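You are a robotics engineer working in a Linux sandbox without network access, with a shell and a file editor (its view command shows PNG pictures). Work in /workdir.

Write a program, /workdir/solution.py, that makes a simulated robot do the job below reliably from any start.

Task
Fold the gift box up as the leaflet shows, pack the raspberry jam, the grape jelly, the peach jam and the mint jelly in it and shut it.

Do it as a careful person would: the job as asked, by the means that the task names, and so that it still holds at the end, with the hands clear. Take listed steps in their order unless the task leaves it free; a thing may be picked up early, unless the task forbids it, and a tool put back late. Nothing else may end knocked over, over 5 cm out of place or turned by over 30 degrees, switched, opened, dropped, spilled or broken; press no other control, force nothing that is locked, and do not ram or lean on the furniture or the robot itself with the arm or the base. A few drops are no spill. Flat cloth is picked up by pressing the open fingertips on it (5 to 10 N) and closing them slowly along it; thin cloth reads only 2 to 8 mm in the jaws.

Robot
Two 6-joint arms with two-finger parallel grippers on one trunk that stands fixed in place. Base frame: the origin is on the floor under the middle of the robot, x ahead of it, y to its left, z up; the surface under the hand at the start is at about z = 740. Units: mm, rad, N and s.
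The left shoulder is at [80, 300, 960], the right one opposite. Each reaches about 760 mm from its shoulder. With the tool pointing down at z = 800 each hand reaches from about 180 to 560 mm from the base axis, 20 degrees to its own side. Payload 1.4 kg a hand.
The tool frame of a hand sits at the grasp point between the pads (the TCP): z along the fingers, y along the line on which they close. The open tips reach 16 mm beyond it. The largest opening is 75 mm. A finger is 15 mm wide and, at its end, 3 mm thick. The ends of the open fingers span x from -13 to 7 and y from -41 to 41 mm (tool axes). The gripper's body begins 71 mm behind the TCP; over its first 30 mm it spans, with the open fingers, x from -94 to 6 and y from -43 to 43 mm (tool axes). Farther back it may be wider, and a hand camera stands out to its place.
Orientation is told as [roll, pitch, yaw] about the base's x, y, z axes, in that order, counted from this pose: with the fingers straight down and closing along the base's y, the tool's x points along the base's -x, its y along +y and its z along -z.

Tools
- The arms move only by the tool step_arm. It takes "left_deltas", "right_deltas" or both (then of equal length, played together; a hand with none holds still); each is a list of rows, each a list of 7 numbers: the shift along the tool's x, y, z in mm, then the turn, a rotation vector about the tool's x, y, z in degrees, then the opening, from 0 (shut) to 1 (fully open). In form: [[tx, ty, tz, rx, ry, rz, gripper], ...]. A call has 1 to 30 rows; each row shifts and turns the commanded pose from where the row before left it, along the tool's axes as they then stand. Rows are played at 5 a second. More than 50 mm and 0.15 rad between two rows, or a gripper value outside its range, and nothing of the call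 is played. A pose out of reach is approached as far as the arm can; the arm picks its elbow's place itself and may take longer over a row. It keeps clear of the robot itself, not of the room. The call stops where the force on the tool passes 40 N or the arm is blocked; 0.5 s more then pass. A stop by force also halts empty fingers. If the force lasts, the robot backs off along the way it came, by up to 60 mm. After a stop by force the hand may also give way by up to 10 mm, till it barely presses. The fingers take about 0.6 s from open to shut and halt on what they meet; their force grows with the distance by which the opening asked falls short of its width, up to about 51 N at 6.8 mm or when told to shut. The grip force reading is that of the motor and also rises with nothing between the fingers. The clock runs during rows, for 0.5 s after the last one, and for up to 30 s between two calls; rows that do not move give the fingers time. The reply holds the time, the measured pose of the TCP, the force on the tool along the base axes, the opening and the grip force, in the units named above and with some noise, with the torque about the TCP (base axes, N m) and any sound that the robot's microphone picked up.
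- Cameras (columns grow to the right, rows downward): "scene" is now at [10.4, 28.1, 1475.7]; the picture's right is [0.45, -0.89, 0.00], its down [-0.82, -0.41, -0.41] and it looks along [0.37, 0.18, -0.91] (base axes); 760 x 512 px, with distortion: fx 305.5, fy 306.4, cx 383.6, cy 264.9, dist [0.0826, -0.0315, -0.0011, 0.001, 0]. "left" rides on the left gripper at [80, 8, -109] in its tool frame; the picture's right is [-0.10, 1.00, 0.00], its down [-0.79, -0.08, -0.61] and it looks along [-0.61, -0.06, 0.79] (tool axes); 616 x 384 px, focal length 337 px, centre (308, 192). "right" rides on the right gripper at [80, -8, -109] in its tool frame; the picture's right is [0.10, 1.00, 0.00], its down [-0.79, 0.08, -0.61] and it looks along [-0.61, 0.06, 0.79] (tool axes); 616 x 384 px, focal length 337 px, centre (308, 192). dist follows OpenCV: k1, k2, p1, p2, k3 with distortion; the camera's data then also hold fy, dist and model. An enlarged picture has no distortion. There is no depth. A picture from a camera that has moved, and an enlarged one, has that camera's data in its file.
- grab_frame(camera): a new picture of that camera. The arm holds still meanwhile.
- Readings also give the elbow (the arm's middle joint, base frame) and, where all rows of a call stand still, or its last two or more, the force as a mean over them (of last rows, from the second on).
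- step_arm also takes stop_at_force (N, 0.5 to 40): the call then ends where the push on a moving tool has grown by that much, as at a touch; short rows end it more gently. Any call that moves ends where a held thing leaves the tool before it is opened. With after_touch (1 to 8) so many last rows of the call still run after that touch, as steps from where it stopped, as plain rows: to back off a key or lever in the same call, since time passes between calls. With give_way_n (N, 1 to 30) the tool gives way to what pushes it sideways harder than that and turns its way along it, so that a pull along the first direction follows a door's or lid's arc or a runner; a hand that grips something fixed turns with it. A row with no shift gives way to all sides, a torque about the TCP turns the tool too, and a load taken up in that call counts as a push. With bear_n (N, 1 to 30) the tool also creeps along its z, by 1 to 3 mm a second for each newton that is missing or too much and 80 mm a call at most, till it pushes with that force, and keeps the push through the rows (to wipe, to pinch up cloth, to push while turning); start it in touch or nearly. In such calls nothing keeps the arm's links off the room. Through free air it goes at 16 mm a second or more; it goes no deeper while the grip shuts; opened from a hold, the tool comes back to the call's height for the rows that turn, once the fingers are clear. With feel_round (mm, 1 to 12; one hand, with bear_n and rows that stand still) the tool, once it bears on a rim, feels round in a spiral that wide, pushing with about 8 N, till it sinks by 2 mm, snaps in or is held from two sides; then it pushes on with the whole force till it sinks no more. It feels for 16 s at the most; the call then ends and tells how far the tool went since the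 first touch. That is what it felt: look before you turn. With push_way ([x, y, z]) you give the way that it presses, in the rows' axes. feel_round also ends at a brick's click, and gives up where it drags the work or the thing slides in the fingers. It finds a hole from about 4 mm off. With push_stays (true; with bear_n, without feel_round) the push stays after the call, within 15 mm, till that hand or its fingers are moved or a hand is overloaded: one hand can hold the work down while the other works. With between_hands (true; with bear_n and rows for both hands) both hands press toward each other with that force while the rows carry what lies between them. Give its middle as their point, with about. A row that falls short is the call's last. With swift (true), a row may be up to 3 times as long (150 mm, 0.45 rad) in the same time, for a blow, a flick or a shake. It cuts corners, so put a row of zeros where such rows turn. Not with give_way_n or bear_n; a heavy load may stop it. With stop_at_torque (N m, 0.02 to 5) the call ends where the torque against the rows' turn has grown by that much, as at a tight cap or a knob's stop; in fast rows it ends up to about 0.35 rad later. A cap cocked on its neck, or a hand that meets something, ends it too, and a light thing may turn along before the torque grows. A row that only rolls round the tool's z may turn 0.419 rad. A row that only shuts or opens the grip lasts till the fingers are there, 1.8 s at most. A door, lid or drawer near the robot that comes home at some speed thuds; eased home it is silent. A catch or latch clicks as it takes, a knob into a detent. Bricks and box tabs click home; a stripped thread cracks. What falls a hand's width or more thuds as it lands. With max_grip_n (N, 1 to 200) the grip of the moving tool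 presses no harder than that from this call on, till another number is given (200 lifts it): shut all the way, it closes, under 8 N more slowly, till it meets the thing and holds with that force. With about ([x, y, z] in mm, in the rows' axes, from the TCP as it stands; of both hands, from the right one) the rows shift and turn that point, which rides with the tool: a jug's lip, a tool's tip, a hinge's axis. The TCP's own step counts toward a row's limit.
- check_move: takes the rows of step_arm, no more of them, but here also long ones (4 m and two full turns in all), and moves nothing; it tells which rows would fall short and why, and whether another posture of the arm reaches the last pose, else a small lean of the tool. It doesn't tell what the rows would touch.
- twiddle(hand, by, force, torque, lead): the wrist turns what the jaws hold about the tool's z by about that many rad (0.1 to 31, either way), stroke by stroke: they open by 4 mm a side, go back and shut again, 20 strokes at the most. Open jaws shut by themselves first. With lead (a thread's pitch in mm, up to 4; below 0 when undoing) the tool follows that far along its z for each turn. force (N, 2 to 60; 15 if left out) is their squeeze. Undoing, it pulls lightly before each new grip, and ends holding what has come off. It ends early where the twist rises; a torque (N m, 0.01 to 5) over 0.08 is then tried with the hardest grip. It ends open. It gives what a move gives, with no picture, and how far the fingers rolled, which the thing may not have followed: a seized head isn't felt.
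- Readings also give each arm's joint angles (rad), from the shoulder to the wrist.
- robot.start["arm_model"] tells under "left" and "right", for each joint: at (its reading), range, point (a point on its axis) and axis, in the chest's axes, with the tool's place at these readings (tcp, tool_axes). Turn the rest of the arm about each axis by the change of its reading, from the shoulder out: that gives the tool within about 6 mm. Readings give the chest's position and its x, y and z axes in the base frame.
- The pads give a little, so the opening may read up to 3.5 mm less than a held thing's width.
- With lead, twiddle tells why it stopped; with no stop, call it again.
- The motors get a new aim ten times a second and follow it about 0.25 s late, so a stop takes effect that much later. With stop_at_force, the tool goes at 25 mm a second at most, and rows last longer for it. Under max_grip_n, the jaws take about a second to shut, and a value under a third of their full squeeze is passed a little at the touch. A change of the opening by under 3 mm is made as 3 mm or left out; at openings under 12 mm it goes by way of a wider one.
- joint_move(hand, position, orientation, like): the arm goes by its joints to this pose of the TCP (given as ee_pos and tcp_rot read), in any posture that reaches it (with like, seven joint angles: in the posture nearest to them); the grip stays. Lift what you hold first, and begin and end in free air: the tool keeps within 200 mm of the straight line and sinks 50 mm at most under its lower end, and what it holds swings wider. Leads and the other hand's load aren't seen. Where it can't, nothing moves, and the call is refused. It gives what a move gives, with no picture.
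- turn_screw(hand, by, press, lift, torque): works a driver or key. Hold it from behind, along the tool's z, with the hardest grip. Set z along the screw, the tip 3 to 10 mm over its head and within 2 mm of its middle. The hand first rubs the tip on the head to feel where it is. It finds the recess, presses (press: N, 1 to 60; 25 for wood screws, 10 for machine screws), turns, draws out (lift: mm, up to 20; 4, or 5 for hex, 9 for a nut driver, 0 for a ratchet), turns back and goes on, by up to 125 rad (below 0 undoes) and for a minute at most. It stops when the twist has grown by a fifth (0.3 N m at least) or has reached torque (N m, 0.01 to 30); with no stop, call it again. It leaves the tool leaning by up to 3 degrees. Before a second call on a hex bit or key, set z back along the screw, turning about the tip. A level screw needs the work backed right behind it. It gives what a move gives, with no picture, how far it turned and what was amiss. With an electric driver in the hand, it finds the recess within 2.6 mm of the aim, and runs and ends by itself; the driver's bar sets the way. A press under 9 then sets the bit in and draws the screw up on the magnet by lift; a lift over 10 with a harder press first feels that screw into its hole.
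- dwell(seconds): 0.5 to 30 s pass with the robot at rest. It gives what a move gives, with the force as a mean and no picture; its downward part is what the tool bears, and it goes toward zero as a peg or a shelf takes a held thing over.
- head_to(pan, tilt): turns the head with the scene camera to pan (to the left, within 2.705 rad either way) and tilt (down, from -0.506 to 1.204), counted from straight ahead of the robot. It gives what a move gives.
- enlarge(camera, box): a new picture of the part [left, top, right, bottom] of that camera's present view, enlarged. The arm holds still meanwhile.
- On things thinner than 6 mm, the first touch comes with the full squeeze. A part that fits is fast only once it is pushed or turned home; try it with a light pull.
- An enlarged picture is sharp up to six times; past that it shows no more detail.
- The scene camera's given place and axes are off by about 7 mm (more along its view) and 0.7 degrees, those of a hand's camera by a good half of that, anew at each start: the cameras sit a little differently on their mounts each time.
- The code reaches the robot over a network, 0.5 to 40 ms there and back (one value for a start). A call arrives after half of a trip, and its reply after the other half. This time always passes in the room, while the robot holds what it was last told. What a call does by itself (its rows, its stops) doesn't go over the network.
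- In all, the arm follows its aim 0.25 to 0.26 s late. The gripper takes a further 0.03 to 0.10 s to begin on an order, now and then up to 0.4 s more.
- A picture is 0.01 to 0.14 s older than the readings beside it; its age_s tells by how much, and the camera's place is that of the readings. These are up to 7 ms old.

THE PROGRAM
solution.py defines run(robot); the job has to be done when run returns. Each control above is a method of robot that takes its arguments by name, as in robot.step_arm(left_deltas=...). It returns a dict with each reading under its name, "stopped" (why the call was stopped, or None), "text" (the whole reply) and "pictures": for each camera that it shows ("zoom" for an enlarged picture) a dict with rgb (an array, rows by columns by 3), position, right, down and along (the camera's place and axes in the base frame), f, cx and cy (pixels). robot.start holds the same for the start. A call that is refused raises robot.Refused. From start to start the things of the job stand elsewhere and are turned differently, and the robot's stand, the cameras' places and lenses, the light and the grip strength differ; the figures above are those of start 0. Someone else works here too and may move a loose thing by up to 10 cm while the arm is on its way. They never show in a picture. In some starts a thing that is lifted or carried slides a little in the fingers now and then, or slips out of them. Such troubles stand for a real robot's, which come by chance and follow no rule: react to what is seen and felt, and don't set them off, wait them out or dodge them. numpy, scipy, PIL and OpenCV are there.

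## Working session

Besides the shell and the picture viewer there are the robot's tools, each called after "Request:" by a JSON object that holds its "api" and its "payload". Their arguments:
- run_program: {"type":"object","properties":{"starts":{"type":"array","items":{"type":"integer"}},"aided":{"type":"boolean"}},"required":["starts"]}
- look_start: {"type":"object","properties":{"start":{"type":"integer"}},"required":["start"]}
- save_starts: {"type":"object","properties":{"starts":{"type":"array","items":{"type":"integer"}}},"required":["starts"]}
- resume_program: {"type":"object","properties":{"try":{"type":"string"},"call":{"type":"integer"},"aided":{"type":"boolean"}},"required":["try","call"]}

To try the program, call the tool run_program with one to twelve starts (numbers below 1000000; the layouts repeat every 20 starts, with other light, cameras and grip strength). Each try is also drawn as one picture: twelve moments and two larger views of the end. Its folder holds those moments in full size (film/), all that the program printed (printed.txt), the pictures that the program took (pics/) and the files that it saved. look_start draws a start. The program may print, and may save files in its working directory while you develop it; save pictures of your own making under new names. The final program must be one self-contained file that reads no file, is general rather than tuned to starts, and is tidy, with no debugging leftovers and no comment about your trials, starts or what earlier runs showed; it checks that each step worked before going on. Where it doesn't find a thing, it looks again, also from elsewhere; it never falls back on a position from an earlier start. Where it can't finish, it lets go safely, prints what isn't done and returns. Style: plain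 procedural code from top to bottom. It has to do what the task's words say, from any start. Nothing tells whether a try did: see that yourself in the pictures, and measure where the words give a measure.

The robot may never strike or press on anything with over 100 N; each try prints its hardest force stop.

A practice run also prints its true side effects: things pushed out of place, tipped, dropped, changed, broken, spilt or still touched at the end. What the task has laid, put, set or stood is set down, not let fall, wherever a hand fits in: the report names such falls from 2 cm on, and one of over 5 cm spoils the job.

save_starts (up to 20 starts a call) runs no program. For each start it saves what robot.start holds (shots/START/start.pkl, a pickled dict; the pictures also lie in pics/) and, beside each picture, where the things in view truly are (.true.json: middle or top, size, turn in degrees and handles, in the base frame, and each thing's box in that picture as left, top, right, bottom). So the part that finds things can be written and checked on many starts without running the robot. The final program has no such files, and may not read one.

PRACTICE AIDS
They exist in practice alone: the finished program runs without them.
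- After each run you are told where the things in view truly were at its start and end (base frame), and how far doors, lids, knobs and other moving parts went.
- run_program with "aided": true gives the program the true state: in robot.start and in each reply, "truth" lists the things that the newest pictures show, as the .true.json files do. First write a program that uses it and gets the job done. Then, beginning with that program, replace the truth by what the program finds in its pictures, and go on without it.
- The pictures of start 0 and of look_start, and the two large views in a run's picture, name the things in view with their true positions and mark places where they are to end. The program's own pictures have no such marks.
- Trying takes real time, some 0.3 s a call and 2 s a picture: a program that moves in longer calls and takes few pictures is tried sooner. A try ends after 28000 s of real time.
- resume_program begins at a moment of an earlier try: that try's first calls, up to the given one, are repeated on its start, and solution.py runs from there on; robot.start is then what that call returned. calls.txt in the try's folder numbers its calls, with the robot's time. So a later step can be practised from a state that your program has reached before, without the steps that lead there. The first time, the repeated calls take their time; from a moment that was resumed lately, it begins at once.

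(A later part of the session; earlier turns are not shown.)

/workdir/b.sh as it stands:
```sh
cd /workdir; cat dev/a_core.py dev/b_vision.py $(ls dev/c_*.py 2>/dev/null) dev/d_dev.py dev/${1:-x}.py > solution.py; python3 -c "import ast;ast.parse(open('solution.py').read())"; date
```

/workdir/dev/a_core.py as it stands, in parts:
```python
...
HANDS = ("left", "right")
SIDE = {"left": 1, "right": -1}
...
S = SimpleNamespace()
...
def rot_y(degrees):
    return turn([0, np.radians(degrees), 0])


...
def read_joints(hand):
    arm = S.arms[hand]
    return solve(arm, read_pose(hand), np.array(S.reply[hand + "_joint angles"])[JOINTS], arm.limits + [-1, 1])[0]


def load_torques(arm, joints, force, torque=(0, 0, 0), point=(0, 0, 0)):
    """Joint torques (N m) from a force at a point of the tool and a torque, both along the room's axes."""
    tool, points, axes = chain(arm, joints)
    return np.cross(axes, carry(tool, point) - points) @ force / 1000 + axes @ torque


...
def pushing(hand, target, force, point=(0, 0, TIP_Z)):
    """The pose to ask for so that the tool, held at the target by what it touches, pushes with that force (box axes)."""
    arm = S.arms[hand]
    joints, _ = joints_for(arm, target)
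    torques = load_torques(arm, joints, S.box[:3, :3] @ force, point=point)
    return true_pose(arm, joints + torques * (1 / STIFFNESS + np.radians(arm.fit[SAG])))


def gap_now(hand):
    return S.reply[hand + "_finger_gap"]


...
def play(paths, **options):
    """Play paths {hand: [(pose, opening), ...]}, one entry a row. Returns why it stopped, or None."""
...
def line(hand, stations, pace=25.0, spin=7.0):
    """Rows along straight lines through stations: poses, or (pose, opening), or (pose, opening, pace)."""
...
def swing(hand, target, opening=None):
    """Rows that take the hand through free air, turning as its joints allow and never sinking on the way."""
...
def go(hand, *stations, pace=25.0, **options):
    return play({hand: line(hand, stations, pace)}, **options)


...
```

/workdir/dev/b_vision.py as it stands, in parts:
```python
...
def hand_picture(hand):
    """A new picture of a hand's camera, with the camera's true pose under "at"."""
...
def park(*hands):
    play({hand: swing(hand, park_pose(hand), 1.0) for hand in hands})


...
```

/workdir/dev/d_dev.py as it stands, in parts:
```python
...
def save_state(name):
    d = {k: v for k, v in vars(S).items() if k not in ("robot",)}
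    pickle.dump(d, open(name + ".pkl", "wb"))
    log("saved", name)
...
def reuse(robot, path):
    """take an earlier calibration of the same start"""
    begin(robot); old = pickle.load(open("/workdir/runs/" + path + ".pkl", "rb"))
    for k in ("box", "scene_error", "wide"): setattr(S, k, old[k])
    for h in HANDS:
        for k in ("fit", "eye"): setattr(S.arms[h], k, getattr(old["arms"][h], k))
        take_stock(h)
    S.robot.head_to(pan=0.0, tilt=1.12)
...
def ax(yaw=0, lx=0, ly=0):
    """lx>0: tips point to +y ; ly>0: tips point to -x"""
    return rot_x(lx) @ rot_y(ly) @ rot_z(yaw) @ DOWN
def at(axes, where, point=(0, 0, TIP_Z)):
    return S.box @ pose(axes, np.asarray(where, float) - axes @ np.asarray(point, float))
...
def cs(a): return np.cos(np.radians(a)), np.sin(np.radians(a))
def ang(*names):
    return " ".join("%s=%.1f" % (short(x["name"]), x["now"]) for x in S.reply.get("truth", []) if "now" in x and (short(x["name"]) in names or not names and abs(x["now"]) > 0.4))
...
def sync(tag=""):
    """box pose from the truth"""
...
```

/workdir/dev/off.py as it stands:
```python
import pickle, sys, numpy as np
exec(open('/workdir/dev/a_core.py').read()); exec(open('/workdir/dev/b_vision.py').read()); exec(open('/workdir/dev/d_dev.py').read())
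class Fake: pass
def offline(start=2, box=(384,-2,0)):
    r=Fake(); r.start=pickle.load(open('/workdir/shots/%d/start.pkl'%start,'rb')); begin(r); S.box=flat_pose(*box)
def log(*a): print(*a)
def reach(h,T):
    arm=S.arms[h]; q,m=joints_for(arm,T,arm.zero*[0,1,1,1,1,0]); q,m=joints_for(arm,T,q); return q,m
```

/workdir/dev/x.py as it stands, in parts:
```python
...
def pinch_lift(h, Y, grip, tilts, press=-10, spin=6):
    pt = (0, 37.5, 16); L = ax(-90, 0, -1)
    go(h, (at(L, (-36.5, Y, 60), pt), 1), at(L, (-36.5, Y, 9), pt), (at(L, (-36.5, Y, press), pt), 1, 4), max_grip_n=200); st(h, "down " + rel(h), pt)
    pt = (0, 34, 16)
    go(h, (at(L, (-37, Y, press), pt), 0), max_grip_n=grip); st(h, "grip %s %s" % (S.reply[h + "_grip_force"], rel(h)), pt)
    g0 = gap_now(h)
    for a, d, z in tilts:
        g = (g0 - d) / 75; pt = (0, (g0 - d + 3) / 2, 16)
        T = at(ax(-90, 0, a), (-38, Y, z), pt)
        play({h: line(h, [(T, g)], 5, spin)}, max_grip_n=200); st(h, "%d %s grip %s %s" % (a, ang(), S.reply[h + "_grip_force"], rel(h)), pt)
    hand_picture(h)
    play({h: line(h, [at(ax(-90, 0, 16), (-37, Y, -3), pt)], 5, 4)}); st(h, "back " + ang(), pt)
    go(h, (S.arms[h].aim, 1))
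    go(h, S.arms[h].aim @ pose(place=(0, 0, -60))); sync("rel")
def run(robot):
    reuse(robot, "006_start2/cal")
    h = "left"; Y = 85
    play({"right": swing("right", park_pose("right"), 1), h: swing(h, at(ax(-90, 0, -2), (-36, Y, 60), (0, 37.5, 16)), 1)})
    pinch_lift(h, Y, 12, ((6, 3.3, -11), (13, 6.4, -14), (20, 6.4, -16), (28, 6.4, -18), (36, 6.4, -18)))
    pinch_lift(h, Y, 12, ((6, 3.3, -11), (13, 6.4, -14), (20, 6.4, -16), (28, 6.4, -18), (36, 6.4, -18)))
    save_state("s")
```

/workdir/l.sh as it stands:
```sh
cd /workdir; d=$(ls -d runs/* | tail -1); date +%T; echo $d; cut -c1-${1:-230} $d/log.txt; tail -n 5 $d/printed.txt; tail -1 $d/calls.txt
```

```bash
cd /workdir; sh l.sh
```

```text
14:12:06
runs/018_start2
   6.4 down outer r=68.8 n=-1.2 tilt=-1.7 left tip [-35.7  86.5   2.6] lag [ -0.8  -1.5 -12.6] F [-6.7 -4.5 27.3] gap 74.40  
   7.5 grip 12.9 outer r=64.7 n=-1.1 tilt=-1.2 left tip [-37.6  87.6   2.5] lag [  0.6  -2.6 -12.5] F [-7.9 -3.  26.1] gap 69.30  
   8.6 6 FW=8.0 grip 12.0 outer r=64.1 n=-1.5 tilt=5.4 left tip [-36.4  86.4   2.5] lag [ -1.6  -1.4 -13.5] F [-4.5 -5.4 24.5] gap 69.10  
   9.6 13 FW=14.9 grip 7.3 outer r=64.5 n=-0.9 tilt=13.3 left tip [-40.5  88.3   2.2] lag [  2.5  -3.3 -16.2] F [-2.5 -3.4 24.8] gap 64.70  
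  10.5 20 FW=0.7 grip 0.0 outer r=58.7 n=22.5 tilt=20.6 left tip [-39.9  88.2   2.1] lag [  1.9  -3.2 -18.1] F [ 2.7 -3.5 26.2] gap 62.50  
  11.4 28 FW=0.7 grip 0.1 outer r=55.2 n=30.7 tilt=28.8 left tip [-40.1  87.8   1.9] lag [  2.1  -2.8 -19.9] F [ 5.7 -4.3 24.9] gap 62.30  
  12.3 36 FW=0.7 grip 0.0 outer r=52.8 n=39.6 tilt=37.4 left tip [-42.8  87.3   2.8] lag [  4.8  -2.3 -20.8] F [ 6.  -4.4 21.3] gap 62.30  
  14.1 back FW=0.7 left tip [-38.2  86.    3.2] lag [ 1.2 -1.  -6.2] F [ 1.1 -1.7  9.9] gap 62.70  
  17.4 rel TRUTH ([385.0, -2.0, 742.0], -89.0, 0) BW=-0 FW=1 LBE=0 LFE=0 LIW=-0 LLW=0 LOW=0 LWT=-0 LID=-0 RFE=0
  20.1 down outer r=69.1 n=-1.6 tilt=-1.4 left tip [-35.9  86.6   2.5] lag [ -0.6  -1.6 -12.5] F [-7.2 -3.1 25.6] gap 74.40  
  21.3 grip 14.2 outer r=63.3 n=-2.0 tilt=-1.5 left tip [-36.2  86.3   2.7] lag [ -0.8  -1.3 -12.7] F [-6.7 -4.2 26.1] gap 69.30  
  22.4 6 FW=8.5 grip 12.6 outer r=64.0 n=-2.0 tilt=5.2 left tip [-36.3  86.7   2.7] lag [ -1.7  -1.7 -13.7] F [-4.3 -3.4 23. ] gap 69.10  
  23.3 13 FW=15.6 grip 8.3 outer r=64.5 n=-2.0 tilt=13.2 left tip [-40.6  88.2   2.1] lag [  2.6  -3.2 -16.1] F [-3.  -3.6 26. ] gap 64.70  
  24.2 20 FW=23.2 grip 6.7 outer r=64.0 n=-1.9 tilt=20.5 left tip [-40.   87.8   2.2] lag [  2.   -2.8 -18.2] F [ 1.1 -3.5 25.5] gap 64.50  
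  25.2 28 FW=7.1 grip 0.0 outer r=58.8 n=24.6 tilt=28.7 left tip [-40.5  87.9   2.3] lag [  2.5  -2.9 -20.3] F [ 5.1 -2.8 24.1] gap 62.50  
  26.1 36 FW=7.1 grip 0.1 outer r=55.4 n=33.0 tilt=37.0 left tip [-41.2  86.    2.4] lag [  3.2  -1.  -20.4] F [ 8.7 -5.4 22.3] gap 62.50  
  27.8 back FW=7.1 left tip [-37.1  85.4   3.4] lag [ 0.1 -0.4 -6.4] F [ 1.7 -2.4 10.3] gap 62.70  
  30.7 rel TRUTH ([386.0, -2.0, 742.0], -89.0, 0) BW=-0 FW=7 LBE=0 LFE=0 LIW=-0 LLW=0 LOW=0 LWT=-0 LID=0 RFE=0
  30.7 saved s
26 30.7 s grab_frame
```

```bash
cd /workdir; cat >> dev/d_dev.py <<'EOF'
_st = st
def st(h, tag="", point=(0, 0, 16)):
    _st(h, tag, point)
    arm = S.arms[h]; q = read_joints(h)
    tau = load_torques(arm, q, np.array(S.reply[h + "_force"]), np.array(S.reply[h + "_wrist_torque"]))
    with open("lag.txt", "a") as f: f.write(" ".join("%.5f" % v for v in np.r_[arm.joints - q, -tau]) + "\n")
EOF
python3 - <<'EOF'
s=open('dev/x.py').read()
s=s.replace("""        T = at(ax(-90, 0, a), (-38, Y, z), pt)
""","""        T = pushing(h, at(ax(-90, 0, a), (-39, Y, 3), pt), [9, 0, -24], pt)
""").replace("((6, 3.3, -11), (13, 6.4, -14), (20, 6.4, -16), (28, 6.4, -18), (36, 6.4, -18))","((0, 3.3, 0), (6, 3.3, -11), (13, 6.4, -14), (20, 6.4, -16), (28, 6.4, -18), (34, 6.4, -18))")
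open('dev/x.py','w').write(s)
EOF
sh b.sh
```

```text
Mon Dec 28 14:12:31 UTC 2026
```

Request:
{"api": "run_program", "payload": {"starts": [2], "aided": true}}

```text
start 2: the program ran to its end; ended at 41 s after 28 calls; force stops 0; side effects: none; picture: runs/019_start2/film.png
truly, at the start (base frame, mm): gift box middle [384.0, -2.0, 741.0], turned -88.0 degrees; raspberry jam middle [479.0, 220.0, 761.0], turned -178.0 degrees; gift box inside top [388.0, -2.0, 743.0], turned -88.0 degrees; grape jelly middle [597.0, 288.0, 761.0], turned 22.0 degrees; peach jam middle [460.0, -335.0, 761.0], turned -1.0 degrees; mint jelly middle [593.0, -352.0, 761.0], turned -43.0 degrees; gift box left outer wall middle [379.0, 154.0, 741.0], turned to -0.0 degrees (shut 90.0, open 0.0); gift box left wall top middle [378.0, 190.0, 741.0], turned to -0.0 degrees (shut 90.0, open 0.0); gift box left front ear middle [308.0, 133.0, 741.0], turned to -0.0 degrees (shut 90.0, open 0.0); gift box left inner wall middle [377.0, 224.0, 741.0], turned to -0.0 degrees (shut 90.0, open 0.0); gift box left back ear middle [452.0, 138.0, 741.0], turned to 0.0 degrees (shut 90.0, open 0.0); gift box right front ear middle [316.0, -142.0, 741.0], turned to -0.0 degrees (shut 90.0, open 0.0); gift box left lid wing middle [525.0, 137.0, 741.0], turned to 0.0 degrees (shut 90.0, open 0.0); gift box front wall middle [310.0, -4.0, 741.0], turned to -0.0 degrees (shut 90.0, open 0.0); gift box right outer wall middle [388.0, -158.0, 741.0], turned to -0.0 degrees (shut 90.0, open 0.0); gift box right wall top middle [389.0, -194.0, 741.0], turned to -0.0 degrees (shut 90.0, open 0.0)
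truly, at the end (base frame, mm): gift box middle [396.0, -4.0, 742.0], turned -89.0 degrees; raspberry jam middle [479.0, 220.0, 761.0], turned -178.0 degrees; gift box inside top [400.0, -4.0, 743.0], turned -89.0 degrees; grape jelly middle [597.0, 288.0, 761.0], turned 22.0 degrees; peach jam middle [460.0, -335.0, 761.0], turned -1.0 degrees; mint jelly middle [593.0, -352.0, 761.0], turned -43.0 degrees; gift box left front ear middle [323.0, 132.0, 749.0], turned to 0.0 degrees (shut 90.0, open 0.0); gift box front wall middle [323.0, -6.0, 750.0], turned to 14.9 degrees (shut 90.0, open 0.0); gift box left outer wall middle [393.0, 152.0, 742.0], turned to 0.0 degrees (shut 90.0, open 0.0); gift box left wall top middle [393.0, 187.0, 742.0], turned to -0.0 degrees (shut 90.0, open 0.0); gift box left back ear middle [466.0, 135.0, 742.0], turned to 0.0 degrees (shut 90.0, open 0.0); gift box back wall middle [470.0, -3.0, 742.0], turned to 0.0 degrees (shut 90.0, open 0.0); gift box left inner wall middle [392.0, 222.0, 742.0], turned to -0.0 degrees (shut 90.0, open 0.0); gift box left lid wing middle [539.0, 133.0, 742.0], turned to 0.0 degrees (shut 90.0, open 0.0); gift box right front ear middle [327.0, -143.0, 749.0], turned to 0.0 degrees (shut 90.0, open 0.0); gift box lid middle [543.0, -2.0, 742.0], turned to -0.0 degrees (shut 90.0, open 0.0)
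truly, parts that move: gift box left outer wall turns from 90 (shut) to 0 (open) degrees: -0 at the start, -0 to 0.1 on the way, 0 at the end; gift box left wall top turns from 90 (shut) to 0 (open) degrees: -0 at the start, -0 to -0 on the way, -0 at the end; gift box left front ear turns from 90 (shut) to 0 (open) degrees: -0 at the start, -0 to -0 on the way, 0 at the end; gift box left inner wall turns from 90 (shut) to 0 (open) degrees: -0 at the start, -0 to -0 on the way, -0 at the end; gift box left back ear turns from 90 (shut) to 0 (open) degrees: 0 at the start, 0 to 0 on the way, 0 at the end; gift box right front ear turns from 90 (shut) to 0 (open) degrees: -0 at the start, -0 to -0 on the way, 0 at the end; gift box left lid wing turns from 90 (shut) to 0 (open) degrees: 0 at the start, 0 to 0 on the way, 0 at the end; gift box front wall turns from 90 (shut) to 0 (open) degrees: -0 at the start, -0 to 36.2 on the way, 14.9 at the end
```

```bash
cd /workdir; sh l.sh; python3 -c "
import numpy as np,glob
np.set_printoptions(precision=2,suppress=True,linewidth=200)
d=np.loadtxt(sorted(glob.glob('runs/*/lag.txt'))[-1]); print(np.c_[d[:,:6]*1000,d[:,6:]])"
```

```text
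14:14:13
runs/019_start2
   6.4 down outer r=69.1 n=-1.4 tilt=-1.8 left tip [-35.8  86.6   2.5] lag [ -0.7  -1.6 -12.5] F [-5.  -4.2 25.1] gap 74.60  
   7.5 grip 13.3 outer r=64.9 n=-0.9 tilt=-1.6 left tip [-37.8  87.9   2.9] lag [  0.8  -2.9 -12.9] F [-7.6 -3.2 26. ] gap 69.30  
   9.2 0 FW=1.4 grip 13.1 outer r=66.4 n=-0.8 tilt=-0.0 left tip [-38.8  88.9   2.3] lag [ 26.3 -25.7  -7.5] F [-11.4  -1.4  25.2] gap 69.30  
  10.4 6 FW=0.7 grip 0.0 outer r=59.2 n=5.8 tilt=4.5 left tip [-33.6  88.5   2.7] lag [ 33.6 -29.3  -8.8] F [-10.    1.1  25.3] gap 65.60  
  11.7 13 FW=0.7 grip 0.1 outer r=54.8 n=13.6 tilt=11.5 left tip [-33.9  89.7   3. ] lag [ 49.3 -34.9 -12.9] F [-11.1   1.2  25.7] gap 61.20  
  13.0 20 FW=0.7 grip 0.1 outer r=53.1 n=21.9 tilt=18.9 left tip [-34.4  89.7   3.5] lag [ 63.7 -38.5 -19.7] F [-9.5  1.6 28.2] gap 60.90  
  14.3 28 FW=0.7 grip 0.1 outer r=49.6 n=30.4 tilt=27.2 left tip [-34.5  89.4   3.7] lag [ 77.5 -41.4 -30.3] F [-8.5  0.8 28.4] gap 60.50  
  15.5 34 FW=0.7 grip 0.1 outer r=47.3 n=37.2 tilt=33.3 left tip [-35.5  89.5   4.6] lag [ 86.6 -43.1 -41.1] F [-8.8  1.  28.9] gap 60.50  
  20.0 back FW=0.7 left tip [-29.9  83.    3.5] lag [-7.1  2.  -6.5] F [ 3.2 -3.1 13.4] gap 62.30  
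  22.1 rel TRUTH ([390.0, -3.0, 742.0], -89.0, 0) BW=-0 FW=1 LBE=0 LFE=0 LIW=-0 LLW=0 LOW=0 LWT=-0 LID=-0 RFE=0
  24.8 down outer r=67.7 n=-2.0 tilt=-1.8 left tip [-34.4  85.8   2.7] lag [ -2.1  -0.8 -12.7] F [-6.3 -3.4 24.7] gap 74.60  
  25.9 grip 13.9 outer r=64.3 n=-2.0 tilt=-1.5 left tip [-36.7  87.    2.3] lag [ -0.3  -2.  -12.3] F [-7.2 -2.9 24.1] gap 70.40  
  27.7 0 FW=1.4 grip 9.7 outer r=65.1 n=-1.3 tilt=-0.4 left tip [-36.8  88.4   2.3] lag [ 24.  -24.8  -8. ] F [-11.7   1.   25.6] gap 69.50  
  28.8 6 FW=6.0 grip 2.5 outer r=59.7 n=-0.0 tilt=4.3 left tip [-31.9  87.    2.5] lag [ 31.8 -27.4  -9.1] F [-11.5  -0.1  26.2] gap 68.20  
  30.1 13 FW=13.6 grip 19.2 outer r=60.3 n=1.4 tilt=11.7 left tip [-33.9  88.2   3.4] lag [ 49.3 -33.  -13.7] F [-13.3  -0.7  29.2] gap 67.50  
  31.6 20 FW=21.3 grip 17.3 outer r=59.9 n=2.3 tilt=18.6 left tip [-32.9  87.4   4. ] lag [ 62.1 -35.7 -20.6] F [-9.9 -1.1 31.2] gap 67.10  
  32.9 28 FW=29.4 grip 13.9 outer r=62.9 n=3.0 tilt=26.8 left tip [-35.3  88.4   4.9] lag [ 78.3 -39.9 -32. ] F [-11.3  -0.5  30.1] gap 66.40  
  34.0 34 FW=36.2 grip 11.2 outer r=63.9 n=3.7 tilt=33.3 left tip [-35.3  88.9   5.7] lag [ 86.3 -42.1 -42.8] F [-9.   1.5 31.2] gap 66.00  
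  39.1 back FW=14.9 left tip [-33.5  83.3   3. ] lag [-3.5  1.7 -6. ] F [ 1.5 -3.2  7.9] gap 63.80  
  41.2 rel TRUTH ([396.0, -4.0, 742.0], -89.0, 0) BW=0 FW=15 LBE=0 LFE=0 LIW=-0 LLW=0 LOW=0 LWT=-0 LID=-0 RFE=0
  41.2 saved s
28 41.2 s grab_frame
[[  -6.69   24.47    3.53  -35.74  -22.8    -9.25   -2.21    8.09    4.     -0.52   -0.1    -0.15]
 [  -7.55   26.48    2.47  -36.74  -22.89  -10.11   -2.66    8.05    3.28   -1.01   -0.14   -0.16]
 [  -5.88   17.22    5.87 -146.51   -8.    -45.2    -2.91    6.98    1.48   -2.      0.23   -0.51]
 [  -5.61   22.1    -3.11 -157.17    0.75  -48.85   -1.99    6.94    1.05   -2.57    0.1    -0.52]
 [  -5.9    24.4    -4.56 -203.77   21.08  -60.97   -2.16    6.94    0.49   -3.4     0.48   -0.74]
 [  -5.48   22.5     0.06 -256.51   43.95  -72.1    -1.74    8.04    0.97   -3.92    0.57   -0.77]
 [  -3.69   21.17    2.77 -309.11   63.89  -83.24   -1.7     8.42    1.11   -4.36    0.88   -0.86]
 [  -4.29   23.23    1.78 -342.12   72.24  -93.78   -1.7     8.49    0.79   -5.06    1.05   -0.98]
 [   1.28   12.76    2.48   -2.45  -13.54    7.68   -0.15    5.48    3.71    0.28   -0.17    0.07]
 [  -5.75   20.54   11.22  -37.66  -22.61   -5.46   -2.41    8.11    3.65   -0.63   -0.21   -0.14]
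 [  -7.21   19.14   12.23  -42.29  -23.23   -6.97   -2.53    7.72    3.12   -0.91   -0.21   -0.14]
 [  -6.19   14.65   11.06 -140.46  -13.98  -41.61   -2.41    7.05    0.98   -2.34   -0.06   -0.51]
 [  -7.86   15.03    9.07 -162.49   -6.84  -50.56   -2.65    7.62    1.39   -2.48    0.2    -0.6 ]
 [  -9.03   18.14    7.63 -214.43   17.25  -65.52   -3.34    8.61    1.33   -3.38    0.68   -0.73]
 [  -6.32   21.75    4.77 -258.36   43.66  -75.74   -2.75    9.91    2.36   -3.51    0.72   -0.63]
 [  -8.73   28.78   -4.02 -301.35   57.    -92.34   -2.85    9.21    1.27   -4.57    1.16   -0.85]
 [  -4.89   24.91    4.25 -344.02   72.81  -96.8    -1.78    9.76    1.4    -5.13    0.85   -0.87]
 [   0.03   11.18    3.83   -9.32   -6.13   -2.41   -0.56    3.42    2.44    0.32    0.05    0.03]]
```

```bash
cd /workdir; python3 - <<'EOF'
exec(open('/workdir/dev/off.py').read())
for bx in (310,350,392):
  offline(2,(bx,0,0))
  for lx in (15,25,35):
    out=[]
    for a in (-3,20,30,36,42,48,54):
        T=at(rot_y(a)@ax(-90,-lx,0),(-38,105,3),(6,33,16)); q,m=reach('left',T); S.arms['left'].joints=q
        q2,m2=reach('left',pushing('left',T,[2,0,-22],(6,33,16)))
        out.append((a,round(m),round(m2)))
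    print(bx,lx,out)
EOF
```

```text
310 15 [(-3, 0, 0), (20, 0, 0), (30, 0, 0), (36, 0, 0), (42, 0, 0), (48, 0, 0), (54, 0, 0)]
310 25 [(-3, 0, 0), (20, 0, 0), (30, 0, 0), (36, 0, 0), (42, 0, 0), (48, 0, 0), (54, 0, 0)]
310 35 [(-3, 0, 0), (20, 0, 0), (30, 0, 0), (36, 0, 0), (42, 0, 0), (48, 0, 0), (54, 0, 0)]
350 15 [(-3, 0, 0), (20, 0, 0), (30, 0, 0), (36, 0, 0), (42, 0, 0), (48, 0, 0), (54, 31, 0)]
350 25 [(-3, 0, 0), (20, 0, 0), (30, 0, 0), (36, 0, 0), (42, 0, 0), (48, 0, 0), (54, 0, 0)]
350 35 [(-3, 0, 0), (20, 0, 0), (30, 0, 0), (36, 0, 0), (42, 0, 0), (48, 0, 0), (54, 0, 0)]
392 15 [(-3, 0, 0), (20, 0, 0), (30, 0, 0), (36, 0, 0), (42, 0, 0), (48, 40, 0), (54, 166, 0)]
392 25 [(-3, 0, 0), (20, 0, 0), (30, 0, 0), (36, 0, 0), (42, 0, 0), (48, 3, 0), (54, 68, 0)]
392 35 [(-3, 0, 0), (20, 0, 0), (30, 0, 0), (36, 0, 0), (42, 0, 0), (48, 0, 0), (54, 23, 0)]
```

```bash
cd /workdir; cat > dev/x.py <<'EOF'
def both(f, pace=25.0, spin=7.0, **o):
    return play({h: line(h, f(h, SIDE[h]), pace, spin) for h in HANDS}, **o)
def wall_pose(h, tilt, gap, x=-36.5, z=3, force=None, lean=25):
    s = SIDE[h]; pt = (6, s * gap / 2, 16)
    T = at(rot_y(tilt) @ ax(-90 * s, -lean * s), (x, 105 * s, z), pt)
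    return T if force is None else pushing(h, T, force, pt)
def rep(tag):
    for h in HANDS: st(h, "%s %s grip %s" % (tag, ang("FW"), S.reply[h + "_grip_force"]), (6, SIDE[h] * gap_now(h) / 2, 16))
def pinch_lift(N=22):
    both(lambda h, s: [(wall_pose(h, -2, 75, -36, 40), 1), wall_pose(h, -2, 75, -36, 8), (wall_pose(h, -2, 75, -36, 3, [0, 0, -N]), 1, 4)], max_grip_n=200); rep("down")
    both(lambda h, s: [(wall_pose(h, -2, 70, -36, 3, [0, 0, -N]), 0)], max_grip_n=12); rep("grip")
    g0 = {h: gap_now(h) for h in HANDS}
    for a, d in ((8, 3.2), (16, 3.2), (28, 6.3), (44, 6.3)):
        both(lambda h, s: [(wall_pose(h, a, g0[h] - d + 3, -36 - (d - 3) * 0.7, 3, [2, 0, -N]), (g0[h] - d) / 75)], 12, 4, max_grip_n=200); rep(str(a))
    hand_picture("left")
    both(lambda h, s: [(wall_pose(h, 44, 65, -38, 3, [0, 0, -8]), 1), wall_pose(h, 44, 75, -34, 8), wall_pose(h, 20, 75, -36, 50)]); sync("rel")
def run(robot):
    reuse(robot, "006_start2/cal")
    play({h: swing(h, wall_pose(h, -2, 75, -36, 60), 1) for h in HANDS})
    pinch_lift(); pinch_lift(18)
    save_state("s")
EOF
sh b.sh
```

```text
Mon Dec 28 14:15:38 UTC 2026
```

Request:
{"api": "run_program", "payload": {"starts": [2], "aided": true}}

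```text
start 2: the program ran to its end; ended at 26 s after 20 calls; force stops 2, the hardest at 47 N; side effects: none; picture: runs/020_start2/film.png
truly, at the start (base frame, mm): gift box middle [384.0, -2.0, 741.0], turned -88.0 degrees; raspberry jam middle [479.0, 220.0, 761.0], turned -178.0 degrees; gift box inside top [388.0, -2.0, 743.0], turned -88.0 degrees; grape jelly middle [597.0, 288.0, 761.0], turned 22.0 degrees; peach jam middle [460.0, -335.0, 761.0], turned -1.0 degrees; mint jelly middle [593.0, -352.0, 761.0], turned -43.0 degrees; gift box left outer wall middle [379.0, 154.0, 741.0], turned to -0.0 degrees (shut 90.0, open 0.0); gift box left wall top middle [378.0, 190.0, 741.0], turned to -0.0 degrees (shut 90.0, open 0.0); gift box left front ear middle [308.0, 133.0, 741.0], turned to -0.0 degrees (shut 90.0, open 0.0); gift box left inner wall middle [377.0, 224.0, 741.0], turned to -0.0 degrees (shut 90.0, open 0.0); gift box left back ear middle [452.0, 138.0, 741.0], turned to 0.0 degrees (shut 90.0, open 0.0); gift box right front ear middle [316.0, -142.0, 741.0], turned to -0.0 degrees (shut 90.0, open 0.0); gift box left lid wing middle [525.0, 137.0, 741.0], turned to 0.0 degrees (shut 90.0, open 0.0); gift box front wall middle [310.0, -4.0, 741.0], turned to -0.0 degrees (shut 90.0, open 0.0); gift box right outer wall middle [388.0, -158.0, 741.0], turned to -0.0 degrees (shut 90.0, open 0.0); gift box right wall top middle [389.0, -194.0, 741.0], turned to -0.0 degrees (shut 90.0, open 0.0)
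truly, at the end (base frame, mm): gift box middle [395.0, -1.0, 742.0], turned -89.0 degrees; raspberry jam middle [479.0, 220.0, 761.0], turned -178.0 degrees; gift box inside top [399.0, -1.0, 743.0], turned -89.0 degrees; grape jelly middle [597.0, 288.0, 761.0], turned 22.0 degrees; peach jam middle [460.0, -335.0, 761.0], turned -1.0 degrees; mint jelly middle [593.0, -352.0, 761.0], turned -43.0 degrees; gift box right front ear middle [326.0, -141.0, 743.0], turned to 0.2 degrees (shut 90.0, open 0.0); gift box left front ear middle [320.0, 135.0, 742.0], turned to 0.0 degrees (shut 90.0, open 0.0); gift box right outer wall middle [399.0, -157.0, 742.0], turned to 0.2 degrees (shut 90.0, open 0.0); gift box left outer wall middle [392.0, 155.0, 742.0], turned to 0.0 degrees (shut 90.0, open 0.0); gift box front wall middle [321.0, -3.0, 742.0], turned to 0.7 degrees (shut 90.0, open 0.0); gift box right wall top middle [400.0, -193.0, 742.0], turned to 0.0 degrees (shut 90.0, open 0.0); gift box left wall top middle [391.0, 191.0, 742.0], turned to -0.0 degrees (shut 90.0, open 0.0); gift box right inner wall middle [400.0, -228.0, 742.0], turned to 0.0 degrees (shut 90.0, open 0.0); gift box left inner wall middle [390.0, 225.0, 742.0], turned to -0.0 degrees (shut 90.0, open 0.0); gift box back wall middle [469.0, 0.0, 742.0], turned to 0.3 degrees (shut 90.0, open 0.0)
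truly, parts that move: gift box left outer wall turns from 90 (shut) to 0 (open) degrees: -0 at the start, -0 to 0.1 on the way, 0 at the end; gift box left wall top turns from 90 (shut) to 0 (open) degrees: -0 at the start, -0 to -0 on the way, -0 at the end; gift box left front ear turns from 90 (shut) to 0 (open) degrees: -0 at the start, -0 to -0 on the way, 0 at the end; gift box left inner wall turns from 90 (shut) to 0 (open) degrees: -0 at the start, -0 to -0 on the way, -0 at the end; gift box left back ear turns from 90 (shut) to 0 (open) degrees: 0 at the start, 0 to 0 on the way, 0 at the end; gift box right front ear turns from 90 (shut) to 0 (open) degrees: -0 at the start, -0 to 0.2 on the way, 0.2 at the end; gift box left lid wing turns from 90 (shut) to 0 (open) degrees: 0 at the start, 0 to 0 on the way, 0 at the end; gift box front wall turns from 90 (shut) to 0 (open) degrees: -0 at the start, -0 to 0.7 on the way, 0.7 at the end
```

```bash
cd /workdir; sh l.sh
```

```text
14:16:53
runs/020_start2
   8.4 down FW=0.0 grip 0.0 left tip [-45.9 114.4  -1.4] lag [-29.5  21.8 -14.8] F [-3.3  1.1 29.9] gap 74.80  
   8.4 down FW=0.0 grip 0.1 right tip [ -43.5 -108.9   -0.5] lag [-43.  -30.3 -16.1] F [ 0.1  0.7 28.2] gap 74.80  
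   9.6 grip FW=0.0 grip 7.9 left tip [-48.  113.8  -1.9] lag [-30.4  21.6 -13.5] F [-4.4  2.4 30.1] gap 61.20  
   9.6 grip FW=0.0 grip 5.3 right tip [ -45.3 -110.1   -0.5] lag [-44.2 -28.3 -14.9] F [ 0.7 -0.3 23.6] gap 61.20  
  10.9 8 FW=0.0 grip 0.0 left tip [-43.6 110.7   2.3] lag [  1.9  13.3 -11.5] F [-3.3  1.4 29.3] gap 57.40  
  10.9 8 FW=0.0 grip 0.0 right tip [ -43.8 -112.     1.6] lag [ -7.7 -14.9 -10.6] F [-1.9 -0.6 26.3] gap 57.60  
  11.8 16 FW=0.0 grip 0.0 left tip [-45.  110.9   3.3] lag [ 20.4   7.7 -13.5] F [-3.8  0.7 27.9] gap 57.20  
  11.8 16 FW=0.0 grip 0.1 right tip [ -42.7 -111.     2.5] lag [  8.9 -10.4 -11.9] F [-1.3  0.2 25.2] gap 57.20  
  12.9 28 FW=0.0 grip 0.0 left tip [-45.3 111.2   3.2] lag [ 42.2  -0.1 -21.6] F [-3.4  0.4 21.6] gap 52.80  
  12.9 28 FW=0.0 grip 0.0 right tip [ -45.  -112.9    2.3] lag [ 34.6  -0.9 -19.1] F [-1.8  0.2 21.3] gap 53.20  
  14.1 44 FW=0.0 grip 0.1 left tip [-47.5 112.4   5.4] lag [ 65.8  -9.3 -44.8] F [-6.6  0.6 20. ] gap 52.40  
  14.1 44 FW=0.0 grip 0.0 right tip [ -47.  -114.8    3.8] lag [ 60.9   9.1 -41.1] F [-5.8 -1.7 17.4] gap 52.80  
  14.9 rel TRUTH ([383.0, -2.0, 742.0], -88.0, 0) FW=0 LFE=0 LIW=-0 LOW=0 LWT=-0 RBE=0 RFE=0 RIW=-0 ROW=0 RWT=-0
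  17.6 down FW=0.0 grip 0.1 left tip [-25.6 104.9  11.2] lag [-0.4 -0.2 -0.1] F [ 0.8  0.6 -0.8] gap 75.00 stopped in row 11 (right hand): the force on the tool passed its limit at 47 N (the readings are from after the stop); the 
  17.6 down FW=0.0 grip 0.1 right tip [ -24.9 -104.6    7.7] lag [-1.1 -0.7 -0.5] F [ 0.8 -1.2  5.6] gap 74.80 stopped in row 11 (right hand): the force on the tool passed its limit at 47 N (the readings are from after the stop); 
  19.3 grip FW=0.0 grip 3.9 left tip [-43.6 114.5   3.1] lag [-30.7  15.8 -15.6] F [ 1.9  0.7 18.8] gap 55.20  stops so far: 2, the hardest at 47 N
  19.3 grip FW=0.0 grip 7.8 right tip [ -39.9 -104.     2.9] lag [-44.3 -27.5 -15.3] F [ 1.6  0.8 23.2] gap 53.70  
  20.6 8 FW=0.0 grip 0.1 left tip [-44.  117.2   2.7] lag [ 6.4  2.8 -9.6] F [-4.9  1.4 19.5] gap 51.70  stops so far: 2, the hardest at 47 N
  20.6 8 FW=0.0 grip 0.1 right tip [ -38.4 -107.8    2.4] lag [ -5.8 -13.7  -9.1] F [-2.  -1.6 26.3] gap 51.50  
  21.6 16 FW=0.0 grip 0.1 left tip [-45.  117.8   3.2] lag [ 21.2  -2.3 -11.3] F [-4.6  2.1 16.2] gap 51.70  stops so far: 2, the hardest at 47 N
  21.6 16 FW=0.0 grip 0.0 right tip [ -40.  -109.2    2.5] lag [ 10.5  -8.  -10. ] F [-1.8 -1.5 21.7] gap 51.50  
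  22.7 28 FW=0.0 grip 0.2 left tip [-44.6 117.6   4.1] lag [ 37.4  -8.  -19.6] F [-3.5  1.4 13.5] gap 47.50  stops so far: 2, the hardest at 47 N
  22.7 28 FW=0.0 grip 0.1 right tip [ -41.9 -109.1    2.7] lag [ 30.1  -2.3 -17.1] F [-1.5 -1.3 20. ] gap 46.40  
  23.8 44 FW=0.0 grip 0.0 left tip [-46.3 118.3   6. ] lag [ 55.1 -14.9 -39.8] F [-7.4  1.4 14.1] gap 47.30  stops so far: 2, the hardest at 47 N
  23.8 44 FW=0.0 grip 0.2 right tip [ -43.7 -109.7    3.7] lag [ 50.3   4.3 -36.4] F [-3.  -0.1 18.5] gap 46.20  
  26.1 rel TRUTH ([395.0, -1.0, 742.0], -89.0, 0) FW=1 LFE=0 LIW=-0 LOW=0 LWT=-0 RBE=0 RFE=0 RIW=0 ROW=0 RWT=0
  26.1 saved s
20 26.1 s grab_frame
```

```bash
cd /workdir; cat > dev/x.py <<'EOF'
def both(f, pace=25.0, spin=7.0, **o):
    return play({h: line(h, f(h, SIDE[h]), pace, spin) for h in HANDS}, **o)
def wall_pose(h, tilt, gap, x=-36.5, z=3, force=None, share=1, lean=10):
    s = SIDE[h]; pt = (6, s * gap / 2, 16)
    T = at(rot_y(tilt) @ ax(-90 * s, -lean * s), (x, 108 * s, z), pt)
    return T if force is None else pushing(h, T, force, (6, share * s * gap / 2, 16))
def rep(tag):
    for h in HANDS: st(h, "%s %s grip %s" % (tag, ang("FW"), S.reply[h + "_grip_force"]), (6, SIDE[h] * gap_now(h) / 2, 16))
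def pinch_lift(N=22):
    both(lambda h, s: [(wall_pose(h, -2, 75, -35.5, 40), 1), wall_pose(h, -2, 75, -35.5, 8), (wall_pose(h, -2, 75, -35.5, 0), 1, 4)], max_grip_n=200); rep("touch")
    both(lambda h, s: [wall_pose(h, -2, 75, -35.5, 3, [0, 0, -N], 0.4)], 8); rep("down")
    both(lambda h, s: [(wall_pose(h, -2, 70, -35.5, 3, [0, 0, -N], 0.4), 0)], max_grip_n=12); rep("grip")
    g0 = {h: gap_now(h) for h in HANDS}
    for a, d in ((8, 3.2), (16, 3.2), (28, 6.3), (38, 6.3)):
        both(lambda h, s: [(wall_pose(h, a, g0[h] - d + 3, -35.5 - (d - 3) * 0.7, 3, [2, 0, -N]), (g0[h] - d) / 75)], 12, 4, max_grip_n=200); rep(str(a))
    hand_picture("left")
    both(lambda h, s: [(wall_pose(h, 38, 65, -38, 3, [0, 0, -8]), 1), wall_pose(h, 38, 75, -34, 8), wall_pose(h, 20, 75, -36, 50)]); sync("rel")
def run(robot):
    reuse(robot, "006_start2/cal")
    play({h: swing(h, wall_pose(h, -2, 75, -36, 60), 1) for h in HANDS})
    pinch_lift(); pinch_lift(18)
    save_state("s")
EOF
sh b.sh
```

```text
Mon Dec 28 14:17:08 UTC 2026
```

Request:
{"api": "run_program", "payload": {"starts": [2], "aided": true}}

```text
start 2: the program ran to its end; ended at 27 s after 22 calls; force stops 0; side effects: none; picture: runs/021_start2/film.png
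truly, at the start (base frame, mm): gift box middle [384.0, -2.0, 741.0], turned -88.0 degrees; raspberry jam middle [479.0, 220.0, 761.0], turned -178.0 degrees; gift box inside top [388.0, -2.0, 743.0], turned -88.0 degrees; grape jelly middle [597.0, 288.0, 761.0], turned 22.0 degrees; peach jam middle [460.0, -335.0, 761.0], turned -1.0 degrees; mint jelly middle [593.0, -352.0, 761.0], turned -43.0 degrees; gift box left outer wall middle [379.0, 154.0, 741.0], turned to -0.0 degrees (shut 90.0, open 0.0); gift box left wall top middle [378.0, 190.0, 741.0], turned to -0.0 degrees (shut 90.0, open 0.0); gift box left front ear middle [308.0, 133.0, 741.0], turned to -0.0 degrees (shut 90.0, open 0.0); gift box left inner wall middle [377.0, 224.0, 741.0], turned to -0.0 degrees (shut 90.0, open 0.0); gift box left back ear middle [452.0, 138.0, 741.0], turned to 0.0 degrees (shut 90.0, open 0.0); gift box right front ear middle [316.0, -142.0, 741.0], turned to -0.0 degrees (shut 90.0, open 0.0); gift box left lid wing middle [525.0, 137.0, 741.0], turned to 0.0 degrees (shut 90.0, open 0.0); gift box front wall middle [310.0, -4.0, 741.0], turned to -0.0 degrees (shut 90.0, open 0.0); gift box right outer wall middle [388.0, -158.0, 741.0], turned to -0.0 degrees (shut 90.0, open 0.0); gift box right wall top middle [389.0, -194.0, 741.0], turned to -0.0 degrees (shut 90.0, open 0.0)
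truly, at the end (base frame, mm): gift box middle [382.0, -2.0, 742.0], turned -88.0 degrees; raspberry jam middle [479.0, 220.0, 761.0], turned -178.0 degrees; gift box inside top [386.0, -2.0, 743.0], turned -88.0 degrees; peach jam middle [460.0, -335.0, 761.0], turned -1.0 degrees; gift box right front ear middle [317.0, -142.0, 755.0], turned to 0.0 degrees (shut 90.0, open 0.0); gift box left front ear middle [309.0, 133.0, 755.0], turned to 0.0 degrees (shut 90.0, open 0.0); gift box right outer wall middle [386.0, -158.0, 742.0], turned to 0.0 degrees (shut 90.0, open 0.0); gift box left outer wall middle [378.0, 154.0, 742.0], turned to 0.0 degrees (shut 90.0, open 0.0); gift box front wall middle [312.0, -4.0, 755.0], turned to 25.5 degrees (shut 90.0, open 0.0); gift box right wall top middle [387.0, -194.0, 742.0], turned to 0.0 degrees (shut 90.0, open 0.0); gift box left wall top middle [377.0, 189.0, 742.0], turned to -0.0 degrees (shut 90.0, open 0.0); gift box right inner wall middle [388.0, -229.0, 742.0], turned to -0.0 degrees (shut 90.0, open 0.0); gift box right back ear middle [458.0, -138.0, 742.0], turned to 0.0 degrees (shut 90.0, open 0.0); gift box left inner wall middle [376.0, 224.0, 742.0], turned to -0.0 degrees (shut 90.0, open 0.0); gift box left back ear middle [451.0, 137.0, 742.0], turned to 0.0 degrees (shut 90.0, open 0.0); gift box back wall middle [456.0, 0.0, 742.0], turned to -0.0 degrees (shut 90.0, open 0.0)
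truly, parts that move: gift box left outer wall turns from 90 (shut) to 0 (open) degrees: -0 at the start, -0 to -0 on the way, 0 at the end; gift box left wall top turns from 90 (shut) to 0 (open) degrees: -0 at the start, -0 to -0 on the way, -0 at the end; gift box left front ear turns from 90 (shut) to 0 (open) degrees: -0 at the start, -0 to -0 on the way, 0 at the end; gift box left inner wall turns from 90 (shut) to 0 (open) degrees: -0 at the start, -0 to -0 on the way, -0 at the end; gift box left back ear turns from 90 (shut) to 0 (open) degrees: 0 at the start, 0 to 0 on the way, 0 at the end; gift box right front ear turns from 90 (shut) to 0 (open) degrees: -0 at the start, -0 to -0 on the way, 0 at the end; gift box left lid wing turns from 90 (shut) to 0 (open) degrees: 0 at the start, 0 to 0 on the way, 0 at the end; gift box front wall turns from 90 (shut) to 0 (open) degrees: -0 at the start, -0 to 57.5 on the way, 25.5 at the end
```

```bash
cd /workdir; sh l.sh 150
```

```text
14:18:21
runs/021_start2
   5.8 touch FW=0.0 grip 0.0 left tip [-36.5 108.    3.2] lag [ 0.9  0.  -3.2] F [-0.7  0.2  7.6] gap 74.80  
   5.8 touch FW=0.0 grip 0.1 right tip [ -33.8 -108.2    3.1] lag [-1.8  0.2 -3.1] F [-1.  -0.5  7.8] gap 74.80  
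   7.1 down FW=0.0 grip 0.0 left tip [-37.4 109.3   2.2] lag [-15.5   5.5 -12.3] F [ 2.   0.2 25.6] gap 74.80  
   7.1 down FW=0.0 grip 0.0 right tip [ -34.6 -106.2    2.2] lag [-28.5 -13.9 -12.6] F [ 3.8  2.  22.8] gap 74.80  
   8.2 grip FW=0.1 grip 8.6 left tip [-37.8 110.1   2. ] lag [-14.9   4.6 -11.9] F [-3.2 -0.6 26.3] gap 69.70  
   8.2 grip FW=0.1 grip 8.3 right tip [ -35.9 -108.9    1.5] lag [-26.2 -11.  -11.9] F [-2.9  0.5 24.7] gap 71.10  
   9.9 8 FW=10.8 grip 12.9 left tip [-36.9 109.2   2.9] lag [  4.4  -3.1 -11. ] F [-4.4 -1.6 26.5] gap 69.30  
   9.9 8 FW=10.8 grip 8.5 right tip [ -35.7 -108.4    2. ] lag [-7.7 -2.6 -9.6] F [-2.3  1.1 24.8] gap 69.50  
  10.8 16 FW=18.9 grip 10.5 left tip [-38.6 110.2   2.8] lag [ 22.1  -9.5 -13.1] F [-5.6 -0.6 25.5] gap 68.60  
  10.8 16 FW=18.9 grip 6.4 right tip [ -36.  -109.5    2.1] lag [  9.5   4.3 -11.1] F [-1.6  0.1 23.8] gap 69.30  
  12.1 28 FW=31.1 grip 6.1 left tip [-42.7 111.5   4.4] lag [ 47.4 -17.9 -24.6] F [-4.   0.1 25.4] gap 64.90  
  12.1 28 FW=31.1 grip 2.9 right tip [ -40.4 -111.5    2.8] lag [ 36.7  13.9 -20.7] F [-3.7  0.4 22. ] gap 65.80  
  13.7 38 FW=14.9 grip 0.1 left tip [-44.2 111.1   5. ] lag [ 62.6 -21.6 -38.2] F [-1.9  0.5 21.5] gap 61.60  
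  13.7 38 FW=14.9 grip 0.1 right tip [ -41.4 -112.5    3.5] lag [ 53.7  19.6 -33.9] F [-2.5 -0.6 21.4] gap 63.80  
  15.8 rel TRUTH ([383.0, -2.0, 742.0], -88.0, 0) FW=15 LBE=0 LFE=0 LIW=-0 LOW=0 LWT=-0 RBE=0 RFE=0 RIW=-0 ROW=0 RWT=-0
  17.9 touch FW=14.9 grip 0.0 left tip [-35.8 107.9   3. ] lag [ 0.   0.1 -3. ] F [-0.9  0.6 11.8] gap 74.40  
  17.9 touch FW=14.9 grip 0.0 right tip [ -35.7 -107.8    3.1] lag [ 0.1 -0.2 -3.1] F [-1.8 -0.9  8.6] gap 74.80  
  19.1 down FW=14.9 grip 0.1 left tip [-35.6 107.3   2.4] lag [-14.2   6.5 -10.2] F [ 1.3 -2.2 23.5] gap 74.40  
  19.1 down FW=14.9 grip 0.0 right tip [ -34.6 -105.5    2.6] lag [-23.7 -12.1 -10.8] F [ 2.5  1.8 18.4] gap 74.40  
  20.2 grip FW=15.2 grip 7.6 left tip [-39.1 108.3   2.8] lag [-12.5   5.3 -10.5] F [-1.1  1.  23.8] gap 65.10  
  20.2 grip FW=15.2 grip 9.1 right tip [ -37.  -106.6    2.8] lag [-22.7 -10.9 -10.7] F [-2.   2.1 20.7] gap 66.20  
  21.9 8 FW=26.5 grip 8.8 left tip [-38.9 108.4   3.2] lag [ 8.2 -2.6 -9. ] F [-3.1 -0.6 21.6] gap 63.80  
  21.9 8 FW=26.5 grip 5.7 right tip [ -39.5 -108.     2.7] lag [ 0.4 -1.4 -8. ] F [-1.8  0.5 18.8] gap 64.20  
  22.8 16 FW=34.9 grip 6.8 left tip [-41.7 110.1   3.3] lag [ 23.9  -8.7 -11.4] F [-4.3 -0.2 21.6] gap 63.10  
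  22.8 16 FW=34.9 grip 3.0 right tip [ -41.2 -110.     2.4] lag [15.9  5.3 -9.3] F [-4.3 -0.5 17.3] gap 63.80  
  23.7 28 FW=47.1 grip 3.8 left tip [-45.1 110.6   4.5] lag [ 44.  -14.7 -21.6] F [-4.5 -0.2 19.2] gap 60.10  
  23.7 28 FW=47.1 grip 1.7 right tip [ -45.1 -111.     2.8] lag [ 37.7  12.  -17.8] F [-5.   0.3 16.8] gap 60.10  
  25.1 38 FW=57.5 grip 3.5 left tip [-44.9 110.7   5. ] lag [ 55.1 -18.1 -33.8] F [-3.3  0.1 16.8] gap 59.00  
  25.1 38 FW=57.5 grip 0.1 right tip [ -44.9 -111.8    3.6] lag [ 50.4  16.3 -29.9] F [-4.3 -0.5 14.5] gap 59.40  
  27.1 rel TRUTH ([382.0, -2.0, 742.0], -88.0, 0) FW=26 LBE=0 LFE=0 LIW=-0 LOW=0 LWT=-0 RBE=0 RFE=0 RIW=-0 ROW=0 RWT=0
  27.1 saved s
22 27.1 s grab_frame
```

```bash
cd /workdir; python3 - <<'EOF'
s=open('dev/x.py').read()
s=s.replace("def pinch_lift(N=22):","def pinch_lift(N=22, release=True):")
s=s.replace("""    hand_picture("left")
    both(lambda h, s: [(wall_pose(h, 38, 65""","""    if release: both(lambda h, s: [(wall_pose(h, 38, 65""")
s=s[:s.index("def run")]+'''
def flat(h, theta, Y=60, depth=6, force=None):
    s = SIDE[h]; R = rot_y(theta - 90) @ ax(-90 * s, 0); c, sn = cs(theta)
    T = at(R, (-41.5 - depth * c, Y * s, 1.5 + depth * sn))
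    return T if force is None else pushing(h, T, force)
def run(robot):
    reuse(robot, "006_start2/cal")
    play({h: swing(h, wall_pose(h, -2, 75, -36, 60), 1) for h in HANDS})
    pinch_lift(); pinch_lift(18, False)
    h = "right"
    go(h, (wall_pose(h, 38, 65, -38, 3, [0, 0, -6]), 1), wall_pose(h, 38, 75, -37, 8), wall_pose(h, 0, 75, -38, 8), (wall_pose(h, 0, 75, -38, 3, [0, 0, -8]), 1, 5)); rep("regrip")
    for g in (55, 42, 30):
        go(h, (wall_pose(h, 0, g, -38, 3, [0, 0, -12]), g / 75)); rep("close %d" % g)
    go("left", (wall_pose("left", 38, 65, -38, 3, [0, 0, -6]), 1), wall_pose("left", 38, 75, -34, 8), wall_pose("left", 20, 75, -30, 90)); park("left")
    for g in (18, 8, 0):
        go(h, (wall_pose(h, 0, max(g, 3), -39, 3, [0, 0, -12]), g / 75)); st(h, "close %d %s" % (g, ang("FW")))
    hand_picture(h)
    save_state("s")
'''
open('dev/x.py','w').write(s)
EOF
sh b.sh
```

```text
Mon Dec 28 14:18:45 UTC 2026
```

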